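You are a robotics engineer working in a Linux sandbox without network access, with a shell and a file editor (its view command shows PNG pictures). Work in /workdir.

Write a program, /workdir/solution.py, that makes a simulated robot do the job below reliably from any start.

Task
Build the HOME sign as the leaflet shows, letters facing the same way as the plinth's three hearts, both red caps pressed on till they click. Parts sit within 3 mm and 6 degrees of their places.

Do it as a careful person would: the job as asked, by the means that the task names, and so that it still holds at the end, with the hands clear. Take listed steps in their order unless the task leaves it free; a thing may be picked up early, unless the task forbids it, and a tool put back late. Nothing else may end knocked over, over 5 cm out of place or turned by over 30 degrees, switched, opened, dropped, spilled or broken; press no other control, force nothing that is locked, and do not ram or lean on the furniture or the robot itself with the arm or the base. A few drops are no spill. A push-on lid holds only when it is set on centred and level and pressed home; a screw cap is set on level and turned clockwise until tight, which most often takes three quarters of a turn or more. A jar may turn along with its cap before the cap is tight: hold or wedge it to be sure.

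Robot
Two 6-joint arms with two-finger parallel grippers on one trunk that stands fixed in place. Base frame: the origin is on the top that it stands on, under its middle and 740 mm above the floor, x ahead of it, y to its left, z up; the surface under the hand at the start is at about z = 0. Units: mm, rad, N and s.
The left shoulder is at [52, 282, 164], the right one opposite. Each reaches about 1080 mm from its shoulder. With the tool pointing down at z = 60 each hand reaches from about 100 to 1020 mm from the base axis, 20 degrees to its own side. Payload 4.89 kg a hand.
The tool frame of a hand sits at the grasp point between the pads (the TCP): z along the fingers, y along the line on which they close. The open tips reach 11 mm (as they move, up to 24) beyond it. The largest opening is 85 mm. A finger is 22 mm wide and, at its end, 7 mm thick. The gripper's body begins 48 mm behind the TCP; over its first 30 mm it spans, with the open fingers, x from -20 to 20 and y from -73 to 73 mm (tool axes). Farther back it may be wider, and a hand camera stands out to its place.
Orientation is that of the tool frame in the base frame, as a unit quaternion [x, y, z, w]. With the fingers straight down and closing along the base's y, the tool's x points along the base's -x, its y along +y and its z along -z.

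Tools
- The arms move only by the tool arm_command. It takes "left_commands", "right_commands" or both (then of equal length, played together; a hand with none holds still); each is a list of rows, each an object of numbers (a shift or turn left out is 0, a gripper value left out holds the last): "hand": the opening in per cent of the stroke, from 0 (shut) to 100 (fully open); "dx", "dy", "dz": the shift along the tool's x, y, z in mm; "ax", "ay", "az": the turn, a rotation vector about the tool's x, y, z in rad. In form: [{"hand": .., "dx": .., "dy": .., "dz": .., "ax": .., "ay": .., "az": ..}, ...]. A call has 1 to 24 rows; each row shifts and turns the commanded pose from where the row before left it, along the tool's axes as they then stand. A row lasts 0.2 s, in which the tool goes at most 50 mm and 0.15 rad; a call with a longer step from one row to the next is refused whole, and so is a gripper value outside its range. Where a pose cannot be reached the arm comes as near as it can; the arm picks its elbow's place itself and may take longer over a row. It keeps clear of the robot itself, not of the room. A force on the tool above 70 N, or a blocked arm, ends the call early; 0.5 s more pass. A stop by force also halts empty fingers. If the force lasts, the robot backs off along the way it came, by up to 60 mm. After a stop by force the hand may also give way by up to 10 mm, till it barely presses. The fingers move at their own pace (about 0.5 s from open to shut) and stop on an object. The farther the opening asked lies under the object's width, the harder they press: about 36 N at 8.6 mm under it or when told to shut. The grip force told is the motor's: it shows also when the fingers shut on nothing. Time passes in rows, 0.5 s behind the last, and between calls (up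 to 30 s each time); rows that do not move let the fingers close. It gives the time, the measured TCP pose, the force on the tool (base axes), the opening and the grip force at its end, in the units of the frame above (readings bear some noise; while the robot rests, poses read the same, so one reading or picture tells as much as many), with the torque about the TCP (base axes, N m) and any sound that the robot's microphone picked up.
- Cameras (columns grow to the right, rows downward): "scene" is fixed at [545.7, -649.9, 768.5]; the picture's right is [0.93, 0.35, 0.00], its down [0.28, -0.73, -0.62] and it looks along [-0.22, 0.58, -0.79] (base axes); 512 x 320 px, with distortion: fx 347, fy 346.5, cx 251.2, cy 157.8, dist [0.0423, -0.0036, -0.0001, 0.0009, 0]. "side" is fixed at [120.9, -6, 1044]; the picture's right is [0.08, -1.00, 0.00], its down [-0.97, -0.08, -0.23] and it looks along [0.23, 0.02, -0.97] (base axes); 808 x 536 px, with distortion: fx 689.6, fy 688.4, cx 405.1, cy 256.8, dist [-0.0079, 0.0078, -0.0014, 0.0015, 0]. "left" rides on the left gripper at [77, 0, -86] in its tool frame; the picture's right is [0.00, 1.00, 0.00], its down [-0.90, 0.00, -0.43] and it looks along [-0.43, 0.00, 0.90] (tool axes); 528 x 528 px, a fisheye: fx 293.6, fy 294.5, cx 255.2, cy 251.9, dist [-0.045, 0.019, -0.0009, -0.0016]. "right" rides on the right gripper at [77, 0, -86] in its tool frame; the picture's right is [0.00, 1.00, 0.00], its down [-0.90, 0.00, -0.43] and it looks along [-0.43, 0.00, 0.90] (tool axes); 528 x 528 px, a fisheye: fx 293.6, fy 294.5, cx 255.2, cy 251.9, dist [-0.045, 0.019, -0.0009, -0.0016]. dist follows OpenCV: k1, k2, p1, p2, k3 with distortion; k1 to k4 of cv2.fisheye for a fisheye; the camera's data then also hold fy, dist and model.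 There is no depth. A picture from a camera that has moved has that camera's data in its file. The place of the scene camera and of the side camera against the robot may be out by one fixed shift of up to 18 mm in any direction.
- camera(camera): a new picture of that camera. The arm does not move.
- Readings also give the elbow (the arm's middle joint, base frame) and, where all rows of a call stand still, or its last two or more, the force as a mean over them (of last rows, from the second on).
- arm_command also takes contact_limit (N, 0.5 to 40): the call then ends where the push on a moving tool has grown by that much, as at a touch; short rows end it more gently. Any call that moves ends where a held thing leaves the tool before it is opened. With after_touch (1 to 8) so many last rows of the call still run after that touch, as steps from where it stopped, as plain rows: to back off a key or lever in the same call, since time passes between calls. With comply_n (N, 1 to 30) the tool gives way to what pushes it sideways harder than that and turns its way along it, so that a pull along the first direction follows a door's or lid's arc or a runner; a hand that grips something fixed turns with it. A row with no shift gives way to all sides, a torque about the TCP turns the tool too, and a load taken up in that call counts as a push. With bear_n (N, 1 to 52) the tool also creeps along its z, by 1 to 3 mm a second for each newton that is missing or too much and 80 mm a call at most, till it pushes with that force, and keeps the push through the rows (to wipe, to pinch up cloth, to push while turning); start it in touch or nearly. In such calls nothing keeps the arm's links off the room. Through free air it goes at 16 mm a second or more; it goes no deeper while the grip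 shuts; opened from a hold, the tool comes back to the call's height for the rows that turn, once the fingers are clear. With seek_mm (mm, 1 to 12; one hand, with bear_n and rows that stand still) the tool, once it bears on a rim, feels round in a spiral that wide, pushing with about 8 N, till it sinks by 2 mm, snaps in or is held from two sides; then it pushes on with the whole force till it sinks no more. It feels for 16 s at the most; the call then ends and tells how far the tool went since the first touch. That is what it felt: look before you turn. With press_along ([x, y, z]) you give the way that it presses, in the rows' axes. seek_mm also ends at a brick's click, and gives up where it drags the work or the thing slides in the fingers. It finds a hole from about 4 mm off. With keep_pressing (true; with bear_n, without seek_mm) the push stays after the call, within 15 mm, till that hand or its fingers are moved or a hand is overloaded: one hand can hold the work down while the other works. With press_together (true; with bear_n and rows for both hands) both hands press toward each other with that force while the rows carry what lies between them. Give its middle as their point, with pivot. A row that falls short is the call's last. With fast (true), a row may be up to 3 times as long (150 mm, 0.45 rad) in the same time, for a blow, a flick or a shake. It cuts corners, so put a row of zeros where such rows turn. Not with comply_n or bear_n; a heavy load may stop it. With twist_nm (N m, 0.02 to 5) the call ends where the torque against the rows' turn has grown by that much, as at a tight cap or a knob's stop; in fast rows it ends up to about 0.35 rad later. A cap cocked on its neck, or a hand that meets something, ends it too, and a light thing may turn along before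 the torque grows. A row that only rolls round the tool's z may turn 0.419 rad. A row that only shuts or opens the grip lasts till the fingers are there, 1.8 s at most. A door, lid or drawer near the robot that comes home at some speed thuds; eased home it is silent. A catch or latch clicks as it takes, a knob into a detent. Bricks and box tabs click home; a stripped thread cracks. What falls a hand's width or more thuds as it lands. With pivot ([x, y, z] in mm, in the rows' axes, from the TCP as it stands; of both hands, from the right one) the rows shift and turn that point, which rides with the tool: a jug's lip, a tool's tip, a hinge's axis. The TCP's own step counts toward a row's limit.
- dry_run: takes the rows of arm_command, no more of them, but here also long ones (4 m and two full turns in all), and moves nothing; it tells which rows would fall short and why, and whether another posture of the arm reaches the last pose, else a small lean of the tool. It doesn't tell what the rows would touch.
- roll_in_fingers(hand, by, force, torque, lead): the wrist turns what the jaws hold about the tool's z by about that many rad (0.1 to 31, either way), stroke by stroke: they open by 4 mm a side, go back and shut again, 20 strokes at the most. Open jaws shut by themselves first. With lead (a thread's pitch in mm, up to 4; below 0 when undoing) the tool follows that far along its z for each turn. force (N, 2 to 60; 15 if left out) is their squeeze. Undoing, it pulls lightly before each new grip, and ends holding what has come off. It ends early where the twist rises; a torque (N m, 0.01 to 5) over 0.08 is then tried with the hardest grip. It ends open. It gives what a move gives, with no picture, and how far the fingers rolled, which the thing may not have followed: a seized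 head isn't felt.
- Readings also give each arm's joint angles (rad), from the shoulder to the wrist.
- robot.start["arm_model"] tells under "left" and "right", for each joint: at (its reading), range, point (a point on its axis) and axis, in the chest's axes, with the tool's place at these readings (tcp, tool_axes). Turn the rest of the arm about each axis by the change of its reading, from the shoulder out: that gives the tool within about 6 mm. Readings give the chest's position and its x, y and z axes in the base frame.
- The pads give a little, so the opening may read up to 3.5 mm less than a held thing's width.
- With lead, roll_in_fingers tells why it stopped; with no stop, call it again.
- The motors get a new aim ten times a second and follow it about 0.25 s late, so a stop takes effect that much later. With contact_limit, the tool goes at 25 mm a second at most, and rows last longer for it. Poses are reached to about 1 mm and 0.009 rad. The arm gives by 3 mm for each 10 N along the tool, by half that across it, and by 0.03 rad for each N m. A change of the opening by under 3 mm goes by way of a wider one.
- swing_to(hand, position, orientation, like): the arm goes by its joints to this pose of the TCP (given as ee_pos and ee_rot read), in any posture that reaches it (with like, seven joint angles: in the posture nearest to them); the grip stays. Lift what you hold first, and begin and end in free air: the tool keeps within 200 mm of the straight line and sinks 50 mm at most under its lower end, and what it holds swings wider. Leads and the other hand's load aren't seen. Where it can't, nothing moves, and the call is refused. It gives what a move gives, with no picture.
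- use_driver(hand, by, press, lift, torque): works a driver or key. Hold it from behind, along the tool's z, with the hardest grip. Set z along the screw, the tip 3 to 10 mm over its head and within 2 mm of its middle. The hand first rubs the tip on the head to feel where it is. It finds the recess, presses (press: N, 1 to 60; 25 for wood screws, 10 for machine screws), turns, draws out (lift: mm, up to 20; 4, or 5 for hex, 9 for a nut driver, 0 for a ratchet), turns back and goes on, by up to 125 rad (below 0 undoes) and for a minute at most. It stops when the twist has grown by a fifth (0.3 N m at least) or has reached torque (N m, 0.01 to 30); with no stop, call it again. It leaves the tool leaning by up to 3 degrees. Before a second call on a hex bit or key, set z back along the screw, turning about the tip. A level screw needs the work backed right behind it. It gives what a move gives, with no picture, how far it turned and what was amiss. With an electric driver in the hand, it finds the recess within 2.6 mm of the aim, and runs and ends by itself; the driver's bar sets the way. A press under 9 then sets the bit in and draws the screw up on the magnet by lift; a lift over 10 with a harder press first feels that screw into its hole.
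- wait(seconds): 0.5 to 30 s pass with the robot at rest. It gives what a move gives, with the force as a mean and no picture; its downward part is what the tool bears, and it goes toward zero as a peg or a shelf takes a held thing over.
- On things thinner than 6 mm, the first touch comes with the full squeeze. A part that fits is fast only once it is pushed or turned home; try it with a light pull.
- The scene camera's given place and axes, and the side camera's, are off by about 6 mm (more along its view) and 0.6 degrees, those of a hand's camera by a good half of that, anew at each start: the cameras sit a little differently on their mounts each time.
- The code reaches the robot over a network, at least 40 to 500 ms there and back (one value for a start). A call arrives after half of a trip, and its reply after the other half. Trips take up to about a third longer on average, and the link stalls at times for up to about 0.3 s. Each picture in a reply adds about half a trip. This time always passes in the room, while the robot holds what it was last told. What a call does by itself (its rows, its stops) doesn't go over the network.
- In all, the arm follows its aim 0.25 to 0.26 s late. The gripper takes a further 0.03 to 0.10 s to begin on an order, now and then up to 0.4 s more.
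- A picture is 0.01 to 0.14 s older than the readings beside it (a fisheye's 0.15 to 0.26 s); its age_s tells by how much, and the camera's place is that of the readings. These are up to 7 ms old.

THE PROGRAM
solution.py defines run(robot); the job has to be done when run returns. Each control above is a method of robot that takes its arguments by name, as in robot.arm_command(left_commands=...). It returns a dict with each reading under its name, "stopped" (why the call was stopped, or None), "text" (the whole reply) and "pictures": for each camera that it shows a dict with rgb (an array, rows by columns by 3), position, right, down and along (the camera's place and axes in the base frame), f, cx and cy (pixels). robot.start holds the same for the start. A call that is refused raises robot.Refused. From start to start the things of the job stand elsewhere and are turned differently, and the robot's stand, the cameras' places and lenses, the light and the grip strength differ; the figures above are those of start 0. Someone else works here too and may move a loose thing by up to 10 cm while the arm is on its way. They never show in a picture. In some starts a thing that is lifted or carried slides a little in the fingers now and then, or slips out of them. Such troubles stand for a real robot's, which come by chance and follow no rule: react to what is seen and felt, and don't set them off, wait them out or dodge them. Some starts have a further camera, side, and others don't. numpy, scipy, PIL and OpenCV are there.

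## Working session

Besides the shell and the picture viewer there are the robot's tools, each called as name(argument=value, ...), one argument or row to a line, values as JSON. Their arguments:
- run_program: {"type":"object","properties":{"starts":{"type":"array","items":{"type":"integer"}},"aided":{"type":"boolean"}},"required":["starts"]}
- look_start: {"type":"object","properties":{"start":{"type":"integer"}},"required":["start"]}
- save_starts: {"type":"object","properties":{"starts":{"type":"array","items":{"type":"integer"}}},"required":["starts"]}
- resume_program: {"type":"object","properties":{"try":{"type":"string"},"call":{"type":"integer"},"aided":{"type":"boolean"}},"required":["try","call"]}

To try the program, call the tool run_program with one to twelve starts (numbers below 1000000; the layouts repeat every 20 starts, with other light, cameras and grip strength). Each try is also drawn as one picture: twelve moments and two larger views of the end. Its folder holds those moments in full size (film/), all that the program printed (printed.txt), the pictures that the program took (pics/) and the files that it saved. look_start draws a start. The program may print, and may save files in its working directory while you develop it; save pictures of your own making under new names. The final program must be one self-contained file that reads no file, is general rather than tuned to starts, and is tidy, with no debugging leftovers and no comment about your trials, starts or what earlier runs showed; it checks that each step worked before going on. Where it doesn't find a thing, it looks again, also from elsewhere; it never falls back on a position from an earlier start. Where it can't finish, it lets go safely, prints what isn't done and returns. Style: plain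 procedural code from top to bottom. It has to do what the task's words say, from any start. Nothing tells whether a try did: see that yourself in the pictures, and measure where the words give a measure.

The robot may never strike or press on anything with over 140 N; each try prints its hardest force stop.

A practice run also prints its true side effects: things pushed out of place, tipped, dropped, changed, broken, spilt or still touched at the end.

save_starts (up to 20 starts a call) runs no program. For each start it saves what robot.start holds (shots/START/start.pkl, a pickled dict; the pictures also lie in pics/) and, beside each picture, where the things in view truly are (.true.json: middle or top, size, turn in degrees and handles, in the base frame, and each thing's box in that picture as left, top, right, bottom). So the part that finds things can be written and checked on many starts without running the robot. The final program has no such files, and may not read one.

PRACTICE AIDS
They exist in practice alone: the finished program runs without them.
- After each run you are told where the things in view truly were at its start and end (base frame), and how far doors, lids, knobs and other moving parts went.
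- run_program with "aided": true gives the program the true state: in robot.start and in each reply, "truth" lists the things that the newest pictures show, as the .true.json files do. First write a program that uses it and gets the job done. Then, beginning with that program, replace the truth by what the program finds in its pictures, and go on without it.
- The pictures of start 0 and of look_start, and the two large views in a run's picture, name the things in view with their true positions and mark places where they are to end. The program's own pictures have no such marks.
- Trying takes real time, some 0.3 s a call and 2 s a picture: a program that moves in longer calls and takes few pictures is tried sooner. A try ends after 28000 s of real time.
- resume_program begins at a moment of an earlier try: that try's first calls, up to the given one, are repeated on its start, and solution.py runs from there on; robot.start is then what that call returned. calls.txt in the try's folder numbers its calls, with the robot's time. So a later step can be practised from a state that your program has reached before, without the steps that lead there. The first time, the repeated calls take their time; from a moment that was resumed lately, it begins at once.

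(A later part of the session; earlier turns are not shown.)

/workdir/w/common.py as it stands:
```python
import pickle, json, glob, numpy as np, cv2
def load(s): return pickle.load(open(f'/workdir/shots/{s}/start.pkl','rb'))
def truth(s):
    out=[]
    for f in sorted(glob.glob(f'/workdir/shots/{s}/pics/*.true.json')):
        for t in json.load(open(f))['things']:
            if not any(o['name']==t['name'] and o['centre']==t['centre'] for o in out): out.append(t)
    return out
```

```bash
cd /workdir/w; cat src/p5_plan.py src/p7_run.py
```

```text
# ---------------------------------------------------------------- finding ways

CARRY_HEIGHT = 122.0   # clears the finished sign


def obstacles(job, but=None):
    """Boxes of the table, of what lies beyond the work area, and of all known things but the held and the named one."""
    low, high = work_area(job)
    boxes = [box(pose(), (-2000, -2000, -100), (2000, 2000, 0)), box(pose(), (-2000, -2000, 0), (2000, low[1], 2000)),
             box(pose(), (-2000, high[1], 0), (2000, 2000, 2000))]
    return boxes + [b for name, T in places(job).items() if name not in (job.held, but) for b in solids(name, T)]


def load_solids(job, hand, T):
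    return solids(job.held, T @ job.grip) if job.held and hand == job.hand else []


def room(job, hand, T, width, around, load=()):
    """The least room that fingers, hand, load and arm leave round them with the tool at T; very low if out of reach."""
    q = joints(job.arm, hand, T, 0.03)
    if q is None:
        return -1000.0
    boxes = hand_solids(T, width) + list(load)
    fingers = gaps(boxes, around + ROBOT_BODY).min(1)
    fingers[7:10] -= 3
    return min(fingers.min(), gaps(arm_solids(job.arm, hand, q), around).min() - 3)


def routes(job, hand, A, B, width):
    """Chains of poses from A to B, up, across and down, that keep clear of all known things."""
    around = obstacles(job)

    def clear(poses, margin):
        return all(room(job, hand, T, width, around, load_solids(job, hand, T)) > margin for T in poses)

    def raised(T, height):
        underside = extent(finger_solids(T, width) + load_solids(job, hand, T))[0][2]
        return shifted(T, max(0, height - underside) * Z)

    if not clear([B, shifted(B, 20 * Z)], 1):
        return
    for margin, height, straight in itertools.product((7, 2), CARRY_HEIGHT + np.array([0, 50, 120, 200]), (True, False)):
        over_a, over_b = raised(A, height), raised(B, height)
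        across = [over_a] + sweep(job.arm, hand, over_a, over_b, straight)
        if clear([between(over_b, B, s) for s in (0, 0.3, 0.6)], 1) and clear(eased(across, 45)[3:-1], margin):
            yield across + [B]


def way_to(job, hand, target, onward=()):
    """A safe way for the hand to a pose, from which the arm can also go on to the onward poses; or None."""
    use_hand(job, hand)
    start = tool_pose(job, hand)
    for poses in itertools.islice(routes(job, hand, start, target, opening(job, hand)), 4):
        if robot_reaches(job, hand, eased([start, *poses, *onward], 45)):
            return poses
    return None


def try_going(job, hand, target, onward=()):
    poses = way_to(job, hand, target, onward)
    if poses:
        follow(job, hand, poses)
    return bool(poses)


def go(job, hand, target):
    """Takes the hand to a pose, if need be by way of the free space on its own side."""
    if not (try_going(job, hand, target) or try_going(job, hand, ready_pose(hand)) and try_going(job, hand, target)):
        raise Trouble(f"the {hand} hand has no free way to {target[:3, 3].round()}")


def ready_pose(hand):
    return pointing_down((345, 150 * SIDE[hand], 300))


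def park(job, hand):
    target = parking_pose(job.arm, hand)
    if apart(tool_pose(job, hand), target)[0] > 20:
        go(job, hand, ready_pose(hand))
        follow(job, hand, [target])


def use_hand(job, hand):
    """Makes this the working hand; the other one gets out of its way."""
    if hand != job.hand:
        if job.hand:
            park(job, job.hand)
        job.hand = hand
        follow(job, hand, [ready_pose(hand)])


def reach_cost(job, hand, point):
    """Favours the hand that is at work already, and places in the middle of its range."""
    radius = np.linalg.norm((point * (1, SIDE[hand], 1) - job.arm.base)[:2])
    return 0.15 * (hand != job.hand) + max(0, 330 - radius) / 200 + max(0, radius - 600) / 400


def viewpoints(job, name, hands, earlier):
    """Hands and poses from which a thing shows well, best first: from other sides than in the earlier views."""
    T, kind = places(job)[name], kind_of(name)
    distance, slant = {"plinth": (250, 0.62), "rail": (215, 0.4), "block": (185, 0.68), "cap": (160, 0.6)}[kind]
    seen_from = [(unit((v.given[:3, 3] - T[:3, 3]) * (1, 1, 0)), v.given[:3, 0]) for v in earlier]
    options = []
    for hand, azimuth, twist, lean, far in itertools.product(hands, np.arange(16) * np.pi / 8, (0, -1, 1), (0, 0.25, -0.3), (1, 1.3, 1.8)):
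        side = np.array([-np.cos(azimuth), -np.sin(azimuth), 0])
        tool = pointing_down((0, 0, 0), azimuth + twist, lean)
        tool[:3, 3] = T[:3, 3] + far * distance * (np.sin(slant) * side + np.cos(slant) * Z) - apply(tool, CAMERA_MOUNT[:3, 3])
        novelty = min([np.linalg.norm(side - s) + np.linalg.norm(tool[:3, 1] - y) for s, y in seen_from], default=0)
        turn = np.linalg.norm(tool[:3, 1] - tool_pose(job, hand)[:3, 1])
        options.append((0.5 * abs(twist) + abs(lean) + far - 0.5 * min(novelty, 3.3) + 0.1 * turn + 2 * reach_cost(job, hand, T[:3, 3]), hand, tool))
    options.sort(key=lambda option: option[0])
    around, fallback = obstacles(job), []
    for _, hand, tool in options:
        width = opening(job, hand)
        if room(job, hand, tool, width, around, load_solids(job, hand, tool)) > 15:
            view = SimpleNamespace(**{**vars(job.views[hand]), "given": tool @ CAMERA_MOUNT,
                                      "fingers": finger_solids(tool, width) + load_solids(job, hand, tool)})
            shown = visible(job, view, apply(T, outline(kind, apply(inverse(T), view.given[:3, 3]))[0]), name, 3).mean()
            if shown > 0.85 - 0.04 * len(job.seated) * (name == "plinth"):
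                yield hand, tool
            else:
                fallback.append((shown, hand, tool))
    yield from (option[1:] for option in sorted(fallback, key=lambda option: -option[0]))


# ---------------------------------------------------------------- choosing a grip

DEPTHS = {"block": (7, 1, -5, -11), "rail": (4.2, 2.5, 0.5), "cap": (8.3, 6, 3.5, 1)}   # of the fingertips, past the middle


def grips(job, name):
    """Ways to take hold of a thing where it lies, best first, that leave room for the hand."""
    T, kind, around = job.things[name], kind_of(name), obstacles(job, name)
    lines = {"block": [X, -X, Y, -Y, Z, -Z], "rail": [Y, -Y, Z, -Z], "cap": circle(np.arange(24) * np.pi / 12)}[kind]
    leans = np.radians([0, *(s * a for a in (8, 16, 24, 32, 40, 48, 56) for s in (-1, 1))][:9 if kind == "rail" else None])
    options = []
    for hand, line in itertools.product(HANDS, lines):
        across = T[:3, :3] @ line
        if abs(across[2]) > 0.6:
            continue
        down = unit(across * across[2] - Z)
        square = pose(T[:3, 3], np.column_stack([np.cross(across, down), across, down]))
        width = 2 * HALF[kind][0] if kind == "cap" else 2 * np.abs(line) @ HALF[kind]
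        base = reach_cost(job, hand, T[:3, 3]) + 0.04 * np.linalg.norm(across - tool_pose(job, hand)[:3, 1])
        rolls = [0] + [roll for roll in (0.12, 0.24) if roll < abs(across[2]) + 0.03]
        slides = (0, -15, 15, -30, 30, -48, 48) if kind == "rail" else (0,)
        for lean, (rank, depth), gap, roll, slide in itertools.product(leans, enumerate(DEPTHS[kind]), (8, 5, 3), rolls, slides):
            cost = base + abs(lean) * 1.5 + 0.25 * rank + 0.06 * (8 - gap) + roll + abs(slide) / 60
            options.append((cost, hand, square, width, lean, depth, gap, roll * np.sign(across[2]), slide))
    options.sort(key=lambda option: option[0])
    for _, hand, square, width, lean, depth, gap, roll, slide in options:
        offset = pose(turn=lean * Y) @ pose((0, 0, depth - finger_reach(width)))
        centred = shifted(square, slide * T[:3, 0])
        tool = centred @ pose(turn=roll * X) @ offset
        if room(job, hand, tool, width + 2 * gap, around) > 1 and room(job, hand, tool, width, around) > 1 \
                and room(job, hand, tool @ pose(-45 * Z), width + 2 * gap, around) > 1:
            yield SimpleNamespace(hand=hand, tool=tool, grip=inverse(centred @ offset) @ T, width=width, gap=gap)


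def can_set_down(job, hand, goal, grip, width, around):
    """Whether the hand has room to bring a thing, held so, down to the goal and to let go."""
    tool = goal @ inverse(grip)
    return tool[2, 2] < -0.45 and all(room(job, hand, T, w, around) > 0.8 for T, w in (
        (tool, width), (tool, width + 8), (tool @ pose(-30 * Z), width + 8), (shifted(tool, 75 * Z), width)))


def free_seats(job, name):
    taken = [T[:3, 3] for T in job.seated.values()]
    return [T for T in seats(name) if not any(np.allclose(T[:3, 3], spot, atol=8) for spot in taken)]


def usable_seats(job, hand, name, grip, width, tool):
    """The seats on the plinth for which the hand has room with this grip, those with the least turning first."""
    around, plinth = obstacles(job, name), job.things["plinth"]
    for seat in sorted(free_seats(job, name), key=lambda seat: apart(plinth @ seat @ inverse(grip), tool)[1]):
        if can_set_down(job, hand, plinth @ seat, grip, width, around):
            yield plinth @ seat


def first_reachable(job, hand, goals, grip):
    """The first of some goals for a thing, held so, to which the arm has a way; or None."""
    for goal in itertools.islice(goals, 4):
        tool = goal @ inverse(grip)
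        if way_to(job, hand, shifted(tool, 95 * Z), [tool]):
            return goal
    return None


def free_spots(job, name, T):
    """Poses with room all round at which a thing, now at T, could be put down, and turned upright by up to 90 degrees."""
    kind, around = kind_of(name), obstacles(job, name) + ROBOT_BODY
    up = T[:3, 2] * (np.sign(T[2, 2]) if kind == "rail" else 1)
    axis = np.cross(up, Z) if up[2] > -0.9 else T[:3, 1]
    turned = pose(turn=unit(axis) * (np.arccos(min(up[2], 1)) - np.pi / 2 * (up[2] < -0.7)))[:3, :3] @ T[:3, :3]
    spots = []
    for x, y, yaw, floor in itertools.product(range(200, 600, 40), range(-560, 561, 40), np.arange(4) * np.pi / 4, (0, TRAY_FLOOR)):
        spot = pose((x, y, floor + np.abs(turned[2]) @ HALF[kind]), pose(turn=yaw * Z)[:3, :3] @ turned)
        spots.append((np.linalg.norm(spot[:2, 3] - T[:2, 3]) + floor + yaw, spot))
    found = []
    for _, spot in sorted(spots, key=lambda option: option[0]):
        padded = [(shifted(spot, Z), HALF[kind] + 28 * (np.abs(spot[2, :3]) < 0.5))]
        if apart(spot, T)[0] > 30 and not any(apart(spot, other)[0] < 30 for other in found) and gaps(padded, around).min() > 0:
            found.append(spot)
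    return [pose(spot[:3, 3], pose(turn=yaw * Z)[:3, :3] @ spot[:3, :3]) for spot in found
            for yaw in np.arange(0, 2 * np.pi, np.pi if kind == "rail" else np.pi / 2)]


def usable_spots(job, hand, name, grip, width, spots):
    """The spots at which the hand has room to put the thing down, and can later take it up from straight above."""
    around = obstacles(job, name)
    easy = [spot for spot in spots if 330 < np.linalg.norm((spot[:3, 3] * (1, SIDE[hand], 1) - job.arm.base)[:2]) < 780]
    return (spot for spot in easy[:32] if can_set_down(job, hand, spot, grip, width, around))


# ---------------------------------------------------------------- the job

def next_parts(job):
    """The parts of the leaflet's first unfinished step."""
    for step in (BLOCKS, ["rail"], CAPS):
        todo = [name for name in step if name not in job.seated or name in job.loose]
        if todo:
            return todo
    return []


def approach(job, name, goals_for):
    """Brings a hand over a thing, with the best grip for which there is also a goal; returns that plan, or None."""
    refusals = 0
    for plan in itertools.islice(grips(job, name), 250):
        goals = list(itertools.islice(goals_for(plan), 4))
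        if not goals:
            continue
        use_hand(job, plan.hand)
        if first_reachable(job, plan.hand, goals, plan.grip) is not None:
            set_opening(job, plan.hand, plan.width + 2 * plan.gap)
            if try_going(job, plan.hand, plan.tool @ pose(-50 * Z), [plan.tool]):
                return plan
        refusals += 1
        if refusals > 25:
            break
    return None


def fetch(job, name):
    """Takes a part up for its seat or, where it lies too awkwardly for that, to move it to a better spot."""
    study(job, name)
    if name in job.studied:
        plan = approach(job, name, lambda p: usable_seats(job, p.hand, name, p.grip, p.width, p.tool))
        if plan:
            return pick(job, name, plan, chances=3)
    spots = free_spots(job, name, job.things[name])
    plan = approach(job, name, lambda p: usable_spots(job, p.hand, name, p.grip, p.width, spots))
    if not plan:
        raise Trouble(f"no hand gets a grip on the {name}")
    pick(job, name, plan, chances=0)


def deliver(job):
    """Seats the held part if it can be; otherwise puts it down, to take it anew."""
    hand, goal = job.hand, None
    if job.chances > 0:
        job.chances -= 1
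        goals = usable_seats(job, hand, job.held, shifted(job.grip, GRIP_PLAY * Z), job.width, tool_pose(job, hand))
        goal = first_reachable(job, hand, goals, job.grip)
    if goal is None:
        put_down(job)
    else:
        insert(job, goal)


def advance(job, name):
    """Does the next thing that the sign needs, on the way to seating this part."""
    if "leaflet" not in job.things:
        first_look(job)
        survey(job, missing(job))
    survey(job, ["plinth"])
    for hand in [job.hand] + [other for other in HANDS if other != job.hand]:
        if hand not in job.calibrated:
            study(job, "plinth", calibrate(job, hand))
    if "plinth" not in job.studied:
        study(job, "plinth")
    if "plinth" not in job.studied:
        raise Trouble("the plinth's hearts are not to be seen")
    if job.held:
        deliver(job)
    elif name in job.loose:
        press_cap(job, name)
    else:
        survey(job, [name])
        fetch(job, name)


def recover(job):
    """After a trouble: up into free air, with the part if it is still held, and a new look."""
    hand = job.hand
    job.reading = job.robot.wait(seconds=1.5)
    if job.held and opening(job, hand) < job.width - 5:
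        job.held = None
    if not job.held and tool_pose(job, hand)[2, 3] < 130 and opening(job, hand) > 5:
        set_opening(job, hand, opening(job, hand) + 4)
    shift(job, hand, max(0, 190 - tool_pose(job, hand)[2, 3]) * Z)
    if not job.held:
        set_opening(job, hand, 85)
    look(job, hand)


def run(robot):
    job = SimpleNamespace(robot=robot, reading=robot.start, arm=read_arm(robot.start), hand=None, white={}, views={},
                          mount={hand: np.eye(4) for hand in HANDS}, calibrated=set(),
                          things={}, studied=set(), seated={}, loose=set(), held=None, grip=None, width=None, chances=0)
    troubles = dict.fromkeys(PARTS, 0)
    while next_parts(job):
        name = job.held or min(next_parts(job), key=lambda part: troubles[part] // 2)
        if troubles[name] > 5:
            break
        try:
            advance(job, name)
        except Trouble as trouble:
            print(trouble)
            troubles[name] += 1
            recover(job)
    go(job, job.hand, ready_pose(job.hand))
```

```bash
cd /workdir/w; cat src/p6_skills.py; cat tracing.py dev.py res.py build.py
```

```text
# ---------------------------------------------------------------- looking about

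def picture(job, hand):
    job.reading = job.robot.wait(seconds=0.5)
    job.views[hand] = make_view(job, hand, job.robot.camera(camera=hand)["pictures"][hand])
    return job.views[hand]


def look(job, hand):
    view = picture(job, hand)
    take_stock(job, view)
    return view


def look_at(job, name, hands, earlier):
    """A new view of a thing."""
    if name not in places(job):
        raise Trouble(f"the {name} is not where it was")
    for hand, target in itertools.islice(viewpoints(job, name, hands, earlier), 12):
        if try_going(job, hand, target):
            return look(job, hand)
    raise Trouble(f"no hand gets a view of the {name}")


def missing(job):
    return [name for name in ("plinth", *TRAYS, *PARTS) if name not in places(job) and name not in job.seated]


def first_look(job):
    """Finds the leaflet, which stands in the hands' way, from both sides."""
    views = []
    for x in (0, -50, 40):
        for hand in HANDS:
            follow(job, hand, [shifted(ready_pose(hand), x * X)])
            views.append(picture(job, hand))
        leaflet = find_leaflet(job, views)
        if leaflet is not None:
            job.things["leaflet"] = leaflet
            for view in views:
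                take_stock(job, view)
            follow(job, HANDS[0], [parking_pose(job.arm, HANDS[0])])
            job.hand = HANDS[1]
            return
    raise Trouble("the leaflet is not to be seen")


def survey(job, wanted):
    """Looks over the table, from more and more places, until the wanted things are found."""
    stops = [(345, 150, 300, 0), (370, 400, 280, 0), (300, 0, 230, 1.57), (300, 0, 230, -1.57), (400, 560, 230, 0),
             (300, 200, 230, 3.0), (420, 380, 200, 1.57), (420, 380, 200, -1.57), (180, 130, 200, 0), (560, 420, 230, 0)]
    for round_of_stops in (stops[:2], stops[2:]):
        for hand in [job.hand] + [other for other in HANDS if other != job.hand and not job.held]:
            for x, y, z, yaw in round_of_stops:
                if not set(wanted) & set(missing(job)):
                    return
                if try_going(job, hand, pointing_down((x, y * SIDE[hand], z), yaw)):
                    look(job, hand)
    lost = set(wanted) & set(missing(job)) - set(TRAYS)
    if lost:
        raise Trouble(f"not to be seen: {', '.join(sorted(lost))}")


def calibrate(job, hand):
    """Corrects the camera's place on the hand, from views all round the plinth."""
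    views = []
    for _ in range(4):
        views.append(look_at(job, "plinth", [hand], views))
    if "plinth" in job.things:
        T = fit(job, "plinth", job.things["plinth"], views, ON_TABLE, (12, 9, 7, 5, 4, 3, 2, 2), calibrate=True)
        if min(evidence(job, "plinth", T, view).edges for view in views) > 0.6:
            job.things["plinth"] = T
            job.calibrated.add(hand)
            return views
    job.mount[hand] = np.eye(4)
    raise Trouble(f"the {hand} camera's views of the plinth do not agree")


def study(job, name, views=()):
    """Looks at a thing from several sides, until its pose and the way it faces are certain."""
    views = list(views)
    for _ in range(6):
        if len(views) >= 2 and name in job.things:
            if name == "plinth":
                T = fit(job, name, job.things[name], views, ON_TABLE)
            else:
                T = fit_any_tilt(job, name, job.things[name], views)[0]
            if min(evidence(job, name, T, view).edges for view in views) < 0.55:
                views = views[-1:]
            else:
                T, clearness = read_faces(job, name, T, views) if name in STROKES else (T, np.inf)
                job.things[name] = T
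                if clearness > 8:
                    job.studied.add(name)
                if clearness > 8 or len(views) >= 4:
                    return views
        views.append(look_at(job, name, [job.hand] if job.held else HANDS, views))
    job.things.pop(name, None)
    raise Trouble(f"the views of the {name} do not agree")


# ---------------------------------------------------------------- handling

GRIP_PLAY = 1.5   # how much deeper than planned a thing may sit in the fingers


def settle(job, hand, target, tolerance=0.35):
    """Takes out what the arm misses of a nearby pose; its joints move in small steps, so the last of it by halves."""
    for attempt in range(8):
        here = tool_pose(job, hand)
        distance, angle = np.linalg.norm((target[:3, 3] - here[:3, 3]) * (1, 1, 0.5)), apart(here, target)[1]
        if distance < tolerance + 0.06 * attempt and angle < 0.006 + 0.002 * tolerance + 0.0005 * attempt:
            return
        goal = target if distance > 1.5 else between(here, target, 0.55)
        if command(job, hand, rows_through(eased([here, goal], 12)) + [{"dx": 0.0}]):
            raise Trouble(f"the {hand} hand was stopped: {job.reading['stopped']}")


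def feel_toward(job, hand, by, limit):
    """Shifts the hand slowly until it touches something; tells why it was stopped, or None."""
    start, count = tool_pose(job, hand), int(np.linalg.norm(by) / 4) + 1
    return command(job, hand, rows_through([shifted(start, by * k / count) for k in range(count + 1)]), contact_limit=limit)


def shift(job, hand, by, step=15.0):
    start = tool_pose(job, hand)
    follow(job, hand, [shifted(start, by)], step)


def pick(job, name, plan, chances):
    """From above a thing, takes hold of it as planned, and lifts it."""
    hand, planned = plan.hand, job.things[name]
    view = look(job, hand)
    if name not in job.things or apart(job.things[name], planned)[0] > 3 or evidence(job, name, planned, view).edges < 0.5:
        raise Trouble(f"the {name} has moved")
    if min(room(job, hand, plan.tool, width, obstacles(job, name)) for width in (plan.width, plan.width + 2 * plan.gap)) < 0:
        raise Trouble(f"something is in the way beside the {name}")
    above = plan.tool @ pose((0, 0, -HALF[kind_of(name)][2] - 14))
    settle(job, hand, above, 0.7)
    stopped = feel_toward(job, hand, plan.tool[:3, 3] - tool_pose(job, hand)[:3, 3], 6)
    if stopped and apart(tool_pose(job, hand), plan.tool)[0] > 2.5:
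        raise Trouble(f"the fingers met something on their way to the {name}")
    if not stopped:
        settle(job, hand, plan.tool, 0.4)
    set_opening(job, hand, 0)
    job.studied.discard(name)
    if not plan.width - 4 < opening(job, hand) < plan.width + 3:
        raise Trouble(f"the fingers did not get the {name}")
    grip = plan.grip.copy()
    grip[[0, 2], 3] += (inverse(tool_pose(job, hand)) @ plan.tool)[[0, 2], 3]
    job.held, job.grip, job.width, job.chances = name, grip, plan.width, chances
    del job.things[name]
    shift(job, hand, (CARRY_HEIGHT - extent(solids(name, planned))[0][2]) * Z, 25)
    check_hold(job)


def check_hold(job):
    if opening(job, job.hand) < job.width - 5:
        raise Trouble(f"the {job.held} has slipped out of the fingers")


def measure_grip(job, view):
    """Finds how the held thing sits in the fingers: it may slide, and turn about their closing line."""
    tool, name = tool_pose(job, job.hand), job.held
    spread = (0.7, 0.3, 0.7, 0.005, 0.02, 0.005) if name in CAPS else (2, 0.3, 2, 0.005, 0.04, 0.005)
    slid = [nudged(tool @ job.grip, np.array([0, 0, dz, 0, turn, 0]), tool[:3, :3])
            for dz, turn in itertools.product((0, 4, 8), (0,) if name in CAPS else (0, -0.12, 0.12))]
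    options = [fit(job, name, guess, [view], spread, (6, 4, 3, 2, 2), tool[:3, :3]) for guess in slid]
    merits = [merit(job, name, T, [view]) + 0.04 * (i == 0) for i, T in enumerate(options)]
    T = options[int(np.argmax(merits))]
    if evidence(job, name, T, view).edges < 0.45:
        raise Trouble(f"the {name} sits oddly in the fingers")
    job.grip = inverse(tool) @ T


def let_go(job):
    """Opens the fingers a little and draws them back along their own length."""
    hand, name = job.hand, job.held
    set_opening(job, hand, job.width + 9)
    job.held = None
    shift(job, hand, -(HALF[kind_of(name)][2] + 22) * tool_pose(job, hand)[:3, 2])
    set_opening(job, hand, 85)


def put_down(job):
    """Sets the held thing down on a free spot."""
    hand, name = job.hand, job.held
    spots = usable_spots(job, hand, name, shifted(job.grip, GRIP_PLAY * Z), job.width, free_spots(job, name, places(job)[name]))
    spot = first_reachable(job, hand, spots, job.grip)
    if spot is None:
        raise Trouble(f"there is no free spot for the {name}")
    go(job, hand, shifted(spot, 50 * Z) @ inverse(job.grip))
    check_hold(job)
    look(job, hand)
    if gaps(solids(name, shifted(spot, 2 * Z)), obstacles(job)).min() < 0:
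        raise Trouble(f"the spot for the {name} is not free")
    settle(job, hand, shifted(spot, 35 * Z) @ inverse(job.grip), 1.5)
    feel_toward(job, hand, -42 * Z, 4)
    job.things[name] = places(job)[name]
    let_go(job)


def line_up(job, seat):
    """Brings the held part just over its dowels, by eye; returns the seat's pose."""
    hand, name = job.hand, job.held
    rise = dowel_tip(seat[0, 3] if name in BLOCKS else 78) + HALF[kind_of(name)][2] - seat[2, 3]
    go(job, hand, shifted(job.things["plinth"] @ seat, (rise + 22) * Z) @ inverse(job.grip))
    for _ in range(5):
        check_hold(job)
        view = picture(job, hand)
        measure_grip(job, view)
        plinth = fit(job, "plinth", job.things["plinth"], [view], (0.5, 0.5, *ON_TABLE[2:5], 0.005), (4, 3, 2, 2))
        if evidence(job, "plinth", plinth, view).edges < 0.55:
            job.studied.discard("plinth")
            take_stock(job, view)
            raise Trouble("the plinth has moved")
        job.things["plinth"] = plinth
        if not can_set_down(job, hand, plinth @ seat, shifted(job.grip, GRIP_PLAY * Z), job.width, obstacles(job)):
            raise Trouble(f"the {name} has slid too far in the fingers")
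        target = shifted(plinth @ seat, (rise + 4) * Z) @ inverse(job.grip)
        distance, angle = apart(tool_pose(job, hand), target)
        settle(job, hand, target)
        if distance < 1.2 and angle < 0.02:
            return plinth @ seat
    raise Trouble(f"the {name} does not come to rest over its dowel")


def height_over(job, goal):
    return places(job)[job.held][2, 3] - goal[2, 3]


def press(job, newtons, seek=None):
    """Pushes straight down, if asked with feeling round for the hole."""
    down = -tool_pose(job, job.hand)[2, :3]
    options = {"seek_mm": seek} if seek else {}
    command(job, job.hand, [{"dx": 0.0}] * 8, bear_n=newtons, press_along=down.tolist(), **options)


def clicked(job):
    heard = job.reading["text"].partition("heard:")[2].split("\n")[0]
    return "snap" in heard or "click" in heard


def insert(job, goal):
    """Lowers the held part onto its dowels until it is seated, a cap until it clicks, and lets go."""
    hand, name = job.hand, job.held
    seat = inverse(job.things["plinth"]) @ goal
    goal = line_up(job, seat)
    feel_toward(job, hand, -(height_over(job, goal) + 3) * Z, 8)
    click = clicked(job)
    if height_over(job, goal) > 3 and not click:
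        press(job, 8, 3.5)
        click = clicked(job)
    check_hold(job)
    if height_over(job, goal) > 3 and not click:
        raise Trouble(f"the {name} did not go down on its dowel")
    for newtons in (11, 15) if name in CAPS else ():
        if not click:
            press(job, newtons)
            click = clicked(job)
    job.seated[name] = seat
    if name in CAPS and not click:
        job.loose.add(name)
    let_go(job)
    check_seat(job, name)


def check_seat(job, name):
    """Looks whether a part sits in its place; if not, it counts as lying about again."""
    view = picture(job, job.hand)
    plinth = fit(job, "plinth", job.things["plinth"], [view], (0.5, 0.5, *ON_TABLE[2:5], 0.005), (4, 3, 2, 2))
    goal = plinth @ job.seated[name]
    T = fit(job, name, goal, [view], (1, 1, 1, 0.01, 0.01, 0.1))
    distance, angle = apart(T, goal)
    if evidence(job, name, T, view).edges < 0.5 or distance > 2.5 or angle > 0.06 and name not in CAPS:
        del job.seated[name]
        job.loose.discard(name)
        job.things[name] = T
        raise Trouble(f"the {name} does not sit in its place")


def press_cap(job, name):
    """Presses a cap that sits loosely on its dowel home with the shut fingertips."""
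    hand = job.hand
    top = apply(job.things["plinth"] @ job.seated[name], (HALF["cap"][2] + finger_reach(0)) * Z)
    set_opening(job, hand, 0)
    for yaw in np.arange(8) * np.pi / 4:
        touching = pointing_down(top, yaw)
        if try_going(job, hand, shifted(touching, 12 * Z), [touching]):
            settle(job, hand, shifted(touching, 8 * Z), 0.6)
            feel_toward(job, hand, -14 * Z, 6)
            for newtons in (15, 25, 35):
                if not clicked(job):
                    press(job, newtons)
            job.loose.discard(name)
            click = clicked(job)
            shift(job, hand, 40 * Z)
            set_opening(job, hand, 85)
            check_seat(job, name)
            if not click:
                print(f"no click was heard from the {name}, though it is down in its place")
            return
    raise Trouble(f"the hand has no way to the {name}")


# ---- development tracing
import pickle, time, traceback, functools
np.set_printoptions(suppress=True, linewidth=250, precision=2)
_D = SimpleNamespace(log=None, depth=0, job=None, shots=[], truth={}, calls=0, t0=time.time())
_NAMES={'sign plinth':'plinth','black letter block':'H block','white letter block':'heart block','blue letter block':'M block','purple letter block':'E block','sign rail':'rail'}
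def _log(*a):
    print('  '*_D.depth+' '.join(str(x) for x in a), file=_D.log, flush=True)
def _s(x):
    if isinstance(x,np.ndarray) and x.shape==(4,4):
        return 'T(%.1f %.1f %.1f|y%.1f t%.1f)'%(*x[:3,3],np.degrees(np.arctan2(x[1,0],x[0,0])),np.degrees(np.arccos(min(1,abs(x[2,2])))))
    if isinstance(x,SimpleNamespace):
        if hasattr(x,'rgb'): return 'view%d'%x.n
        if hasattr(x,'gap'): return 'plan(%s %s w%.0f gap%d grip%s)'%(x.hand,_s(x.tool),x.width,x.gap,x.grip[:3,3])
        return '' if hasattr(x,'robot') else str({k:round(float(v),2) for k,v in vars(x).items()})
    if isinstance(x,(list,tuple)): return '['+','.join(_s(y) for y in x[:6])+']'
    if isinstance(x,(float,np.floating)): return '%.2f'%x
    return str(x)
def _wrap(name,after=None,quiet=False):
    f=globals()[name]
    @functools.wraps(f)
    def g(*a,**k):
        if a and hasattr(a[0],'robot'): _D.job=a[0]
        if not quiet: name=='survey' and not set(a[1])&set(missing(a[0])) or _log('>',name,*[_s(x) for x in a],k or '','@%d'%_D.calls)
        _D.depth+=1
        try: r=f(*a,**k)
        except Trouble as e:
            if not hasattr(e,'logged'): _log('!! TROUBLE',e); e.logged=1
            raise
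        finally: _D.depth-=1
        if after: after(r,*a,**k)
        return r
    globals()[name]=g
def _err(name,T):
    c=[t for t in _D.truth.values() if _NAMES.get(t['name'])==name or ('cap' in name and 'cap' in t['name'])]
    if not c: return ''
    t=min(c,key=lambda t:np.linalg.norm(T[:3,3]-t['centre']))
    return 'err %s yaw %.1f (true tilt %s)'%(T[:3,3]-t['centre']+(31*Z if name=='plinth' else 0),(np.degrees(np.arctan2(T[1,0],T[0,0]))-t['yaw']+180)%360-180,t['tilt'])
class _Robot:
    def __init__(s,r): s.r=r; s.start=r.start; s.Refused=r.Refused
    def __getattr__(s,n):
        def f(**k):
            r=getattr(s.r,n)(**k); _D.calls+=1
            for t in (r.get('truth') or []) if n=='camera' else []:
                _D.truth[t['name']+(str(sum(x['name']==t['name'] for x in r['truth'][:r['truth'].index(t)])) if 'cap' in t['name'] else '')]=t
            if n=='dry_run' and 'short' in r['text']: _log('   dry:',r['text'][:200].replace('\n',' '))
            if n=='arm_command':
                h='left' if 'left_commands' in k else 'right'; o={a:b for a,b in k.items() if 'commands' not in a}
                snd=[l for l in r['text'].split('\n') if not l.startswith(('left','right','chest','time','stopped in','truth')) and l.strip()]
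                if o or r['stopped'] or snd or 'hand' in k[h+'_commands'][0]:
                    _log('   cmd',h,len(k[h+'_commands']),o,'stop:',(r['stopped'] or '').replace('the force on the tool changed by as much as was asked','TOUCH').split('; the comm')[0],'pos',np.array(r[h+'_ee_pos']),'F',np.array(r[h+'_contact_force']),'w',r[h+'_grip_width'],'t',r['time_s'],*snd)
            return r
        return f
def _after_picture(v,job,hand):
    v.n=len(_D.shots); _D.shots.append(dict(h=hand,pic=v.lens,T=tool_pose(job,hand),w=opening(job,hand),things=dict(job.things),seated=dict(job.seated),held=job.held,grip=job.grip,mount=dict(job.mount),white=dict(job.white),truth=list(_D.truth.values())))
    _log(' picture',v.n,hand,_s(tool_pose(job,hand)))
_take_stock=take_stock
def take_stock(job,view):
    old=dict(job.things); _take_stock(job,view)
    for n in sorted(set(old)|set(job.things)):
        if n not in job.things: _log('  stock: LOST',n,_s(old[n]))
        elif n not in old or apart(old[n],job.things[n])[0]>6: _log('  stock:',n,'from '+_s(old[n]) if n in old else 'new',_s(job.things[n]),_err(n,job.things[n]))
_settle=settle
def settle(job,hand,target,*a):
    n=_D.calls; e0=tool_pose(job,hand)[:3,3]-target[:3,3]; _settle(job,hand,target,*a); T=tool_pose(job,hand)
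    _log(' settle',*a,'calls',_D.calls-n,'from',e0,'to',T[:3,3]-target[:3,3],'mrad',1000*rotation_vector(T[:3,:3]@target[:3,:3].T))
for _n in ('first_look','survey','fetch','pick','put_down','insert','line_up','let_go','recover','park','check_seat','press_cap'):
    if _n in globals(): _wrap(_n)
_wrap('picture',_after_picture,True)
_wrap('calibrate',lambda r,job,h:_log(' mount',job.mount[h][:3,3],1000*rotation_vector(job.mount[h][:3,:3]),[round(float(evidence(job,'plinth',job.things['plinth'],v).edges),2) for v in r]))
_wrap('study',lambda r,job,n,*a:_log(' studied',n,_s(job.things[n]),_err(n,job.things[n]),[round(float(evidence(job,n,job.things[n],v).edges),2) for v in r]))
_wrap('read_faces',lambda r,*a:_log(' faces',_s(r)),True)
_wrap('measure_grip',lambda r,job,v:_log(' grip',job.grip[:3,3],'tilt(y) %.1f'%np.degrees(np.arcsin(job.grip[0,2])),_s(evidence(job,job.held,places(job)[job.held],v)),'plinth',_s(job.things.get('plinth')),_s(evidence(job,'plinth',job.things['plinth'],v))),True)
_wrap('height_over',lambda r,*a:_log(' height over %.2f'%r),True)
_run=run
def run(robot):
    _D.log=open('log.txt','w')
    try: _run(_Robot(robot))
    except Exception:
        _log(traceback.format_exc()); raise
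    finally:
        _log('END calls',_D.calls,'pictures',len(_D.shots),'real %.0f s'%(time.time()-_D.t0),'robot t',_D.job.reading['time_s']); pickle.dump(_D.shots,open('shots.pkl','wb'))
import sys, pickle, glob, time, re
import numpy as np, cv2
np.set_printoptions(suppress=True,linewidth=200,precision=2)
src=''.join(open(f).read() for f in sorted(glob.glob('/workdir/w/src/p*.py')))
open('/workdir/w/sol.py','w').write(src)
from sol import *
from common import load, truth
def fake_job():
    j=SimpleNamespace(white={},mount={h:np.eye(4) for h in HANDS},things={},seated={},held=None,studied=set(),hand=None,arm=read_arm(load(0)))
    return j
def view_of(job,s):
    T=s['T'] if 'T' in s else pose(*s['pose']); h=s['h']; w=s['w'] if 'w' in s else s['st'][h+'_grip_width']
    job.reading={h+'_ee_pos':T[:3,3],h+'_ee_rot':Rotation.from_matrix(T[:3,:3]).as_quat(),h+'_grip_width':w}
    return make_view(job,h,s['pic'])
NAMES={'sign plinth':'plinth','black letter block':'H block','white letter block':'heart block','blue letter block':'M block','purple letter block':'E block','sign rail':'rail','letter tray':'first tray','rail tray':'second tray','sign leaflet':'leaflet'}
def true_things(tr):
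    out={}
    for t in tr:
        n=NAMES.get(t['name'])
        if t['name']=='red dowel cap':
            if any(np.allclose(out[c][:2,3],t['centre'][:2]) for c in CAPS if c in out): continue
            n=CAPS[CAPS[0] in out]
        if n is None: continue
        T=pose(t['centre'],np.radians(t['yaw'])*Z)
        if n=='plinth': T[2,3]=19
        if n=='leaflet': T=pose((*t['centre'][:2],0),(np.radians(t['yaw'])+np.pi/2)*Z)@pose((-96.5,0,0))
        out[n]=T
    return out
def draw(job,v,things,k=2,im=None):
    im=cv2.resize(np.clip(v.rgb[...,::-1],0,255).astype(np.uint8),None,fx=k,fy=k,interpolation=cv2.INTER_CUBIC)
    cam=camera_pose(job,v)
    def dots(P,col):
        for u in project(v.lens,cam,P):
            if abs(u).max()<2000: cv2.circle(im,(int((u[0]*k+(k-1)/2)*16),int((u[1]*k+(k-1)/2)*16)),14,col,-1,cv2.LINE_AA,4)
    for n,T in things.items():
        if n=='boxes':
            for B,h in T:
                for a,b in itertools.combinations(CORNERS,2):
                    if (a!=b).sum()==1: dots(apply(B,h*(a+np.linspace(0,1,25)[:,None]*(b-a))),(255,255,0))
            continue
        if n=='leaflet':
            dots(apply(T,np.linspace(-210,210,60)[:,None]*Y),(0,255,255))
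            for s in(-210,210): dots(apply(T@pose(turn=-LEAFLET_SLOPE*Y),np.linspace(0,LEAFLET_LENGTH,40)[:,None]*X+s*Y),(0,255,255))
            continue
        P=apply(T,outline(kind_of(n),apply(inverse(T),cam[:3,3]))[0]); ok=visible(job,v,P,n)
        dots(P[ok],(0,255,0)); dots(P[~ok],(255,0,255))
    return im
def sheet(ims,cols,f='a.png'):
    h=max(i.shape[0] for i in ims); w=max(i.shape[1] for i in ims)
    ims=[np.pad(i,((0,h-i.shape[0]),(0,w-i.shape[1]),(0,0))) for i in ims]
    ims+=[ims[0]*0]*(-len(ims)%cols)
    cv2.imwrite('/workdir/w/'+f,np.vstack([np.hstack(ims[i:i+cols]) for i in range(0,len(ims),cols)]))
def replay(run):
    S=pickle.load(open(f'/workdir/runs/{run}/shots.pkl','rb')); job=fake_job(); job.views={}
    def at(i):
        s=S[i]; job.white=dict(s['white']); job.mount=dict(s['mount']); job.things=dict(s['things']); job.seated=dict(s['seated']); job.held=s['held']; job.grip=s['grip']; job.hand=s['h']
        v=view_of(job,s); job.views[s['h']]=v; return v
    return S,job,at
import sys,glob,re
for d in sorted(glob.glob('/workdir/runs/%s_start*'%sys.argv[1])):
    L=open(d+'/log.txt').read().split('\n')
    print(d.split('/')[-1],[l for l in L if 'END' in l][-1:], 'seeks',sum('seek_mm' in l for l in L),'put_downs',sum('> put_down' in l for l in L),'dry',sum('dry:' in l for l in L),'snaps',sum('snap' in l for l in L))
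    for i,l in enumerate(L):
        if 'TROUBLE' in l or 'Error' in l or 'thud' in l: print('    %d:'%(i+1),l.strip()[:230])
import glob,sys
src=''.join(open(f).read() for f in sorted(glob.glob('/workdir/w/src/p*.py')))
if 'final' not in sys.argv: src+=open('/workdir/w/tracing.py').read()
compile(src,'solution.py','exec')
open('/workdir/solution.py','w').write(src); print(len(src.split('\n')),'lines')
```

```bash
cd /workdir; sed -n 1,66p runs/012_start42/log.txt | cut -c1-220
```

```text
> first_look   @0
   picture 0 left T(345.3 149.4 299.9|y180.0 t0.0)
   picture 1 right T(344.9 -150.5 301.2|y180.0 t0.0)
    stock: E block new T(325.2 168.9 25.7|y37.6 t0.2) err [-0.82 -3.09 -1.34] yaw 90.6 (true tilt 0)
    stock: H block new T(403.2 -155.0 23.7|y-1.7 t0.2) err [ 0.18 -3.04  1.73] yaw 90.3 (true tilt 0)
    stock: M block new T(469.4 -102.4 23.2|y12.7 t0.3) err [ 0.44 -2.41  1.21] yaw -89.3 (true tilt 0)
    stock: first cap new T(189.6 -177.8 12.6|y-5.7 t0.0) err [ 0.62 -3.8   2.64] yaw -41.7 (true tilt 0)
    stock: first tray new T(355.9 108.6 8.0|y92.0 t0.0) 
    stock: heart block new T(325.0 35.9 25.2|y28.6 t0.2) err [ 0.02 -4.09 -1.8 ] yaw -89.4 (true tilt 0)
    stock: plinth new T(313.8 -196.3 19.0|y89.7 t0.0) err [ 1.76 15.67  0.  ] yaw -179.3 (true tilt 0)
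    stock: rail new T(343.3 -181.7 47.2|y90.3 t86.4) err [-24.71 382.28  32.25] yaw 138.3 (true tilt 3)
    stock: second cap new T(402.2 -270.0 12.7|y-4.8 t0.0) err [ 1.24 -2.97  2.74] yaw 122.2 (true tilt 0)
    stock: E block from T(325.2 168.9 25.7|y37.6 t0.2) T(324.4 159.6 25.1|y23.4 t0.2) err [ -1.56 -12.39  -1.93] yaw 76.4 (true tilt 0)
    stock: M block from T(469.4 -102.4 23.2|y12.7 t0.3) T(466.6 -107.4 20.4|y12.0 t0.4) err [-2.36 -7.38 -1.56] yaw -90.0 (true tilt 0)
    stock: first tray from T(355.9 108.6 8.0|y92.0 t0.0) T(358.5 98.0 8.0|y91.7 t0.0) 
    stock: second tray new T(313.7 -532.6 8.0|y84.5 t0.0) 
> calibrate  right  @7
   picture 2 right T(340.6 -259.0 135.9|y-67.4 t0.1)
    stock: M block from T(466.6 -107.4 20.4|y12.0 t0.4) T(473.2 -99.1 16.1|y12.3 t0.3) err [ 4.23  0.9  -5.9 ] yaw -89.7 (true tilt 0)
    stock: LOST plinth T(313.8 -196.3 19.0|y89.7 t0.0)
    stock: LOST rail T(343.3 -181.7 47.2|y90.3 t86.4)
    stock: second cap from T(398.5 -271.0 12.1|y-1.4 t0.1) T(404.8 -267.2 9.8|y5.8 t0.1) err [ 3.76 -0.17 -0.16] yaw 132.8 (true tilt 0)
  !! TROUBLE the plinth is not where it was
> recover   @11
     cmd right 1 {} stop:  pos [ 339.9 -259.   189.6] F [ 0.8 -0.3 -0.5] w 85.0 t 37.2
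   picture 3 right T(339.9 -259.0 189.6|y-67.4 t0.1)
    stock: H block from T(401.3 -159.0 20.4|y-1.8 t0.2) T(407.4 -151.2 16.5|y-3.0 t0.4) err [ 4.4   0.75 -5.51] yaw 89.0 (true tilt 0)
    stock: first cap from T(191.1 -179.6 11.9|y-3.6 t0.1) T(201.3 -179.1 9.9|y-12.7 t10.5) err [12.32 -5.06 -0.13] yaw -48.7 (true tilt 0)
    stock: heart block from T(324.6 30.9 23.6|y29.0 t0.3) T(330.1 38.1 22.1|y28.9 t0.3) err [ 5.11 -1.88 -4.89] yaw -89.1 (true tilt 0)
> survey  [plinth]  @16
   picture 4 right T(344.6 -150.0 300.9|y180.0 t0.2)
    stock: H block from T(407.4 -151.2 16.5|y-3.0 t0.4) T(402.9 -158.9 15.4|y-2.4 t0.5) err [-0.1  -6.94 -6.62] yaw 89.6 (true tilt 0)
    stock: M block from T(473.2 -99.1 16.1|y12.3 t0.3) T(469.2 -106.5 15.5|y11.9 t0.3) err [ 0.23 -6.5  -6.54] yaw -90.1 (true tilt 0)
    stock: first cap from T(201.3 -179.1 9.9|y-12.7 t10.5) T(192.5 -177.4 9.5|y-4.4 t10.5) err [ 3.51 -3.39 -0.47] yaw -40.4 (true tilt 0)
    stock: heart block from T(330.1 38.1 22.1|y28.9 t0.3) T(324.8 32.4 21.4|y28.8 t0.4) err [-0.16 -7.63 -5.59] yaw -89.2 (true tilt 0)
    stock: plinth new T(312.2 -217.8 19.0|y89.4 t0.0) err [ 0.22 -5.77 -0.  ] yaw -179.6 (true tilt 0)
    stock: rail new T(362.2 -561.1 15.0|y133.0 t0.1) err [-5.77  2.93 -0.05] yaw -179.0 (true tilt 3)
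    stock: second cap from T(404.8 -267.2 9.8|y5.8 t0.1) T(399.3 -271.7 9.3|y2.5 t0.1) err [-1.73 -4.73 -0.72] yaw 129.5 (true tilt 0)
> calibrate  right  @20
   picture 5 right T(287.2 -280.9 135.8|y-112.7 t0.3)
    stock: H block from T(402.9 -158.9 15.4|y-2.4 t0.5) T(409.0 -153.5 14.0|y-2.6 t0.5) err [ 5.98 -1.54 -8.04] yaw 89.4 (true tilt 0)
    stock: first cap from T(192.5 -177.4 9.5|y-4.4 t10.5) T(197.0 -184.7 8.1|y-1.1 t10.5) err [  8.01 -10.71  -1.88] yaw -37.1 (true tilt 0)
   picture 6 right T(285.9 -154.2 135.5|y112.4 t0.2)
    stock: H block from T(409.0 -153.5 14.0|y-2.6 t0.5) T(398.7 -155.8 14.0|y87.6 t0.3) err [-4.29 -3.79 -8.  ] yaw 179.6 (true tilt 0)
    stock: first cap from T(197.0 -184.7 8.1|y-1.1 t10.5) T(184.3 -176.3 4.5|y12.6 t4.3) err [-4.67 -2.3  -5.5 ] yaw -23.4 (true tilt 0)
    stock: heart block from T(324.8 32.4 21.4|y28.8 t0.4) T(319.9 36.3 20.3|y28.7 t0.3) err [-5.07 -3.65 -6.71] yaw -89.3 (true tilt 0)
    stock: LOST plinth T(312.2 -217.8 19.0|y89.4 t0.0)
    stock: second cap from T(403.4 -270.8 8.5|y2.6 t0.2) T(394.1 -267.5 7.0|y5.5 t0.2) err [-6.87 -0.45 -2.99] yaw 132.5 (true tilt 0)
  !! TROUBLE the plinth is not where it was
> recover   @28
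     cmd right 1 {} stop:  pos [ 285.4 -153.9  189.5] F [ 0.8 -0.7  0. ] w 85.0 t 78.1
   picture 7 right T(285.4 -153.9 189.5|y112.4 t0.2)
> survey  [plinth]  @33
   picture 8 right T(345.3 -150.7 300.8|y179.9 t0.3)
    stock: first cap from T(184.3 -176.3 4.5|y12.6 t4.3) T(189.8 -180.0 4.5|y10.7 t4.3) err [ 0.76 -5.96 -5.47] yaw -25.3 (true tilt 0)
    stock: heart block from T(319.9 36.3 20.3|y28.7 t0.3) T(325.0 33.0 20.0|y28.9 t0.4) err [-0.02 -7.04 -7.02] yaw -89.1 (true tilt 0)
    stock: plinth new T(312.5 -217.9 19.0|y89.3 t0.0) err [ 0.45 -5.89 -0.  ] yaw -179.7 (true tilt 0)
    stock: second cap from T(394.1 -267.5 7.0|y5.5 t0.2) T(400.2 -272.6 6.6|y6.7 t0.2) err [-0.82 -5.63 -3.4 ] yaw 133.7 (true tilt 0)
> calibrate  right  @37
   picture 9 right T(285.5 -155.5 136.8|y112.7 t0.2)
    stock: first cap from T(189.8 -180.0 4.5|y10.7 t4.3) T(184.7 -176.6 4.4|y12.6 t4.3) err [-4.3  -2.62 -5.56] yaw -23.4 (true tilt 0)
    stock: LOST plinth T(312.5 -217.9 19.0|y89.3 t0.0)
  !! TROUBLE the plinth is not where it was
> recover   @41
     cmd right 1 {} stop:  pos [ 285.8 -154.5  190. ] F [-0.5  0.2  0.4] w 85.0 t 103.2
   picture 10 right T(285.8 -154.5 190.0|y112.7 t0.2)
```

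```bash
cd /workdir; sed -n 30,66p runs/012_start45/log.txt | cut -c1-220
```

```text
    stock: heart block from T(255.0 137.7 25.4|y20.7 t0.2) T(250.2 147.3 25.9|y21.9 t0.3) err [-2.84  6.26 -1.06] yaw 0.9 (true tilt 0)
 mount [-0.05 -1.62 -0.96] [-4.36  9.89  0.45] [0.85, 0.89, 0.94, 0.83]
> study  plinth [view2,view3,view4,view5]  @24
   faces [T(277.3 -146.9 19.0|y23.8 t0.0),26.37]
 studied plinth T(277.3 -146.9 19.0|y23.8 t0.0) err [ 0.31  0.08 -0.03] yaw -0.2 (true tilt 0) [0.85, 0.89, 0.94, 0.83]
> calibrate  left  @24
  > park  right  @24
   picture 6 left T(209.7 -143.8 133.2|y180.0 t0.0)
   picture 7 left T(326.3 -100.6 138.6|y45.0 t0.0)
    stock: M block from T(474.8 -158.2 21.4|y54.1 t0.5) T(474.1 -157.6 15.1|y54.2 t0.5) err [-1.89  1.39 -6.88] yaw 179.2 (true tilt 0)
    stock: second tray from T(344.9 -393.6 8.0|y89.8 t0.0) T(342.3 -380.8 8.0|y89.6 t0.0) 
   picture 8 left T(318.7 -250.6 197.5|y-67.6 t0.3)
    stock: first cap from T(216.7 -343.2 9.0|y-12.2 t0.1) T(221.6 -346.7 8.5|y-15.1 t0.1) err [ 2.6   1.35 -6.53] yaw 158.9 (true tilt 0)
    stock: LOST plinth T(277.3 -146.9 19.0|y23.8 t0.0)
    stock: second cap from T(295.2 -378.7 10.9|y10.0 t0.1) T(301.5 -377.6 10.1|y8.8 t0.1) err [ 2.52  1.4  -4.95] yaw -165.2 (true tilt 0)
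    stock: second tray from T(342.3 -380.8 8.0|y89.6 t0.0) T(346.8 -387.2 8.0|y89.6 t0.0) 
  !! TROUBLE the plinth is not where it was
> recover   @42
     cmd left 1 {} stop:  pos [ 318.7 -250.6  197.5] F [-0.1 -0.4 -0.7] w 85.2 t 94.3
   picture 9 left T(318.7 -250.6 197.5|y-67.6 t0.3)
    stock: second tray from T(346.8 -387.2 8.0|y89.6 t0.0) T(352.5 -393.9 8.0|y90.8 t0.0) 
> survey  [plinth]  @47
   picture 10 left T(346.5 150.3 299.6|y179.9 t0.3)
    stock: M block from T(479.5 -159.8 14.1|y53.8 t0.5) T(473.5 -162.2 13.5|y53.8 t0.5) err [-2.51 -3.2  -8.55] yaw 178.8 (true tilt 0)
    stock: heart block from T(250.2 147.3 25.9|y21.9 t0.3) T(252.1 139.6 23.3|y21.0 t0.3) err [-0.87 -1.44 -3.66] yaw -0.0 (true tilt 0)
    stock: plinth new T(273.2 -143.2 19.0|y23.7 t0.0) err [-3.82  3.78 -0.  ] yaw -0.3 (true tilt 0)
> calibrate  left  @51
   picture 11 left T(204.0 -142.5 135.8|y179.9 t0.2)
    stock: second cap from T(301.5 -377.6 10.1|y8.8 t0.1) T(295.4 -379.8 9.1|y13.8 t0.1) err [-3.57 -0.8  -5.95] yaw -160.2 (true tilt 0)
   picture 12 left T(322.7 -95.3 137.2|y45.3 t0.5)
   picture 13 left T(316.4 -247.3 196.3|y-68.0 t0.1)
    stock: second cap from T(295.4 -379.8 9.1|y13.8 t0.1) T(301.2 -377.7 8.6|y12.2 t0.2) err [ 2.25  1.29 -6.39] yaw -161.8 (true tilt 0)
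   picture 14 left T(224.0 -191.6 135.9|y-134.8 t0.3)
    stock: LOST plinth T(273.2 -143.2 19.0|y23.7 t0.0)
  !! TROUBLE the left camera's views of the plinth do not agree
> recover   @68
     cmd left 1 {} stop:  pos [ 225.  -190.5  190.4] F [-0.3 -1.1  0.1] w 85.2 t 142.2
```

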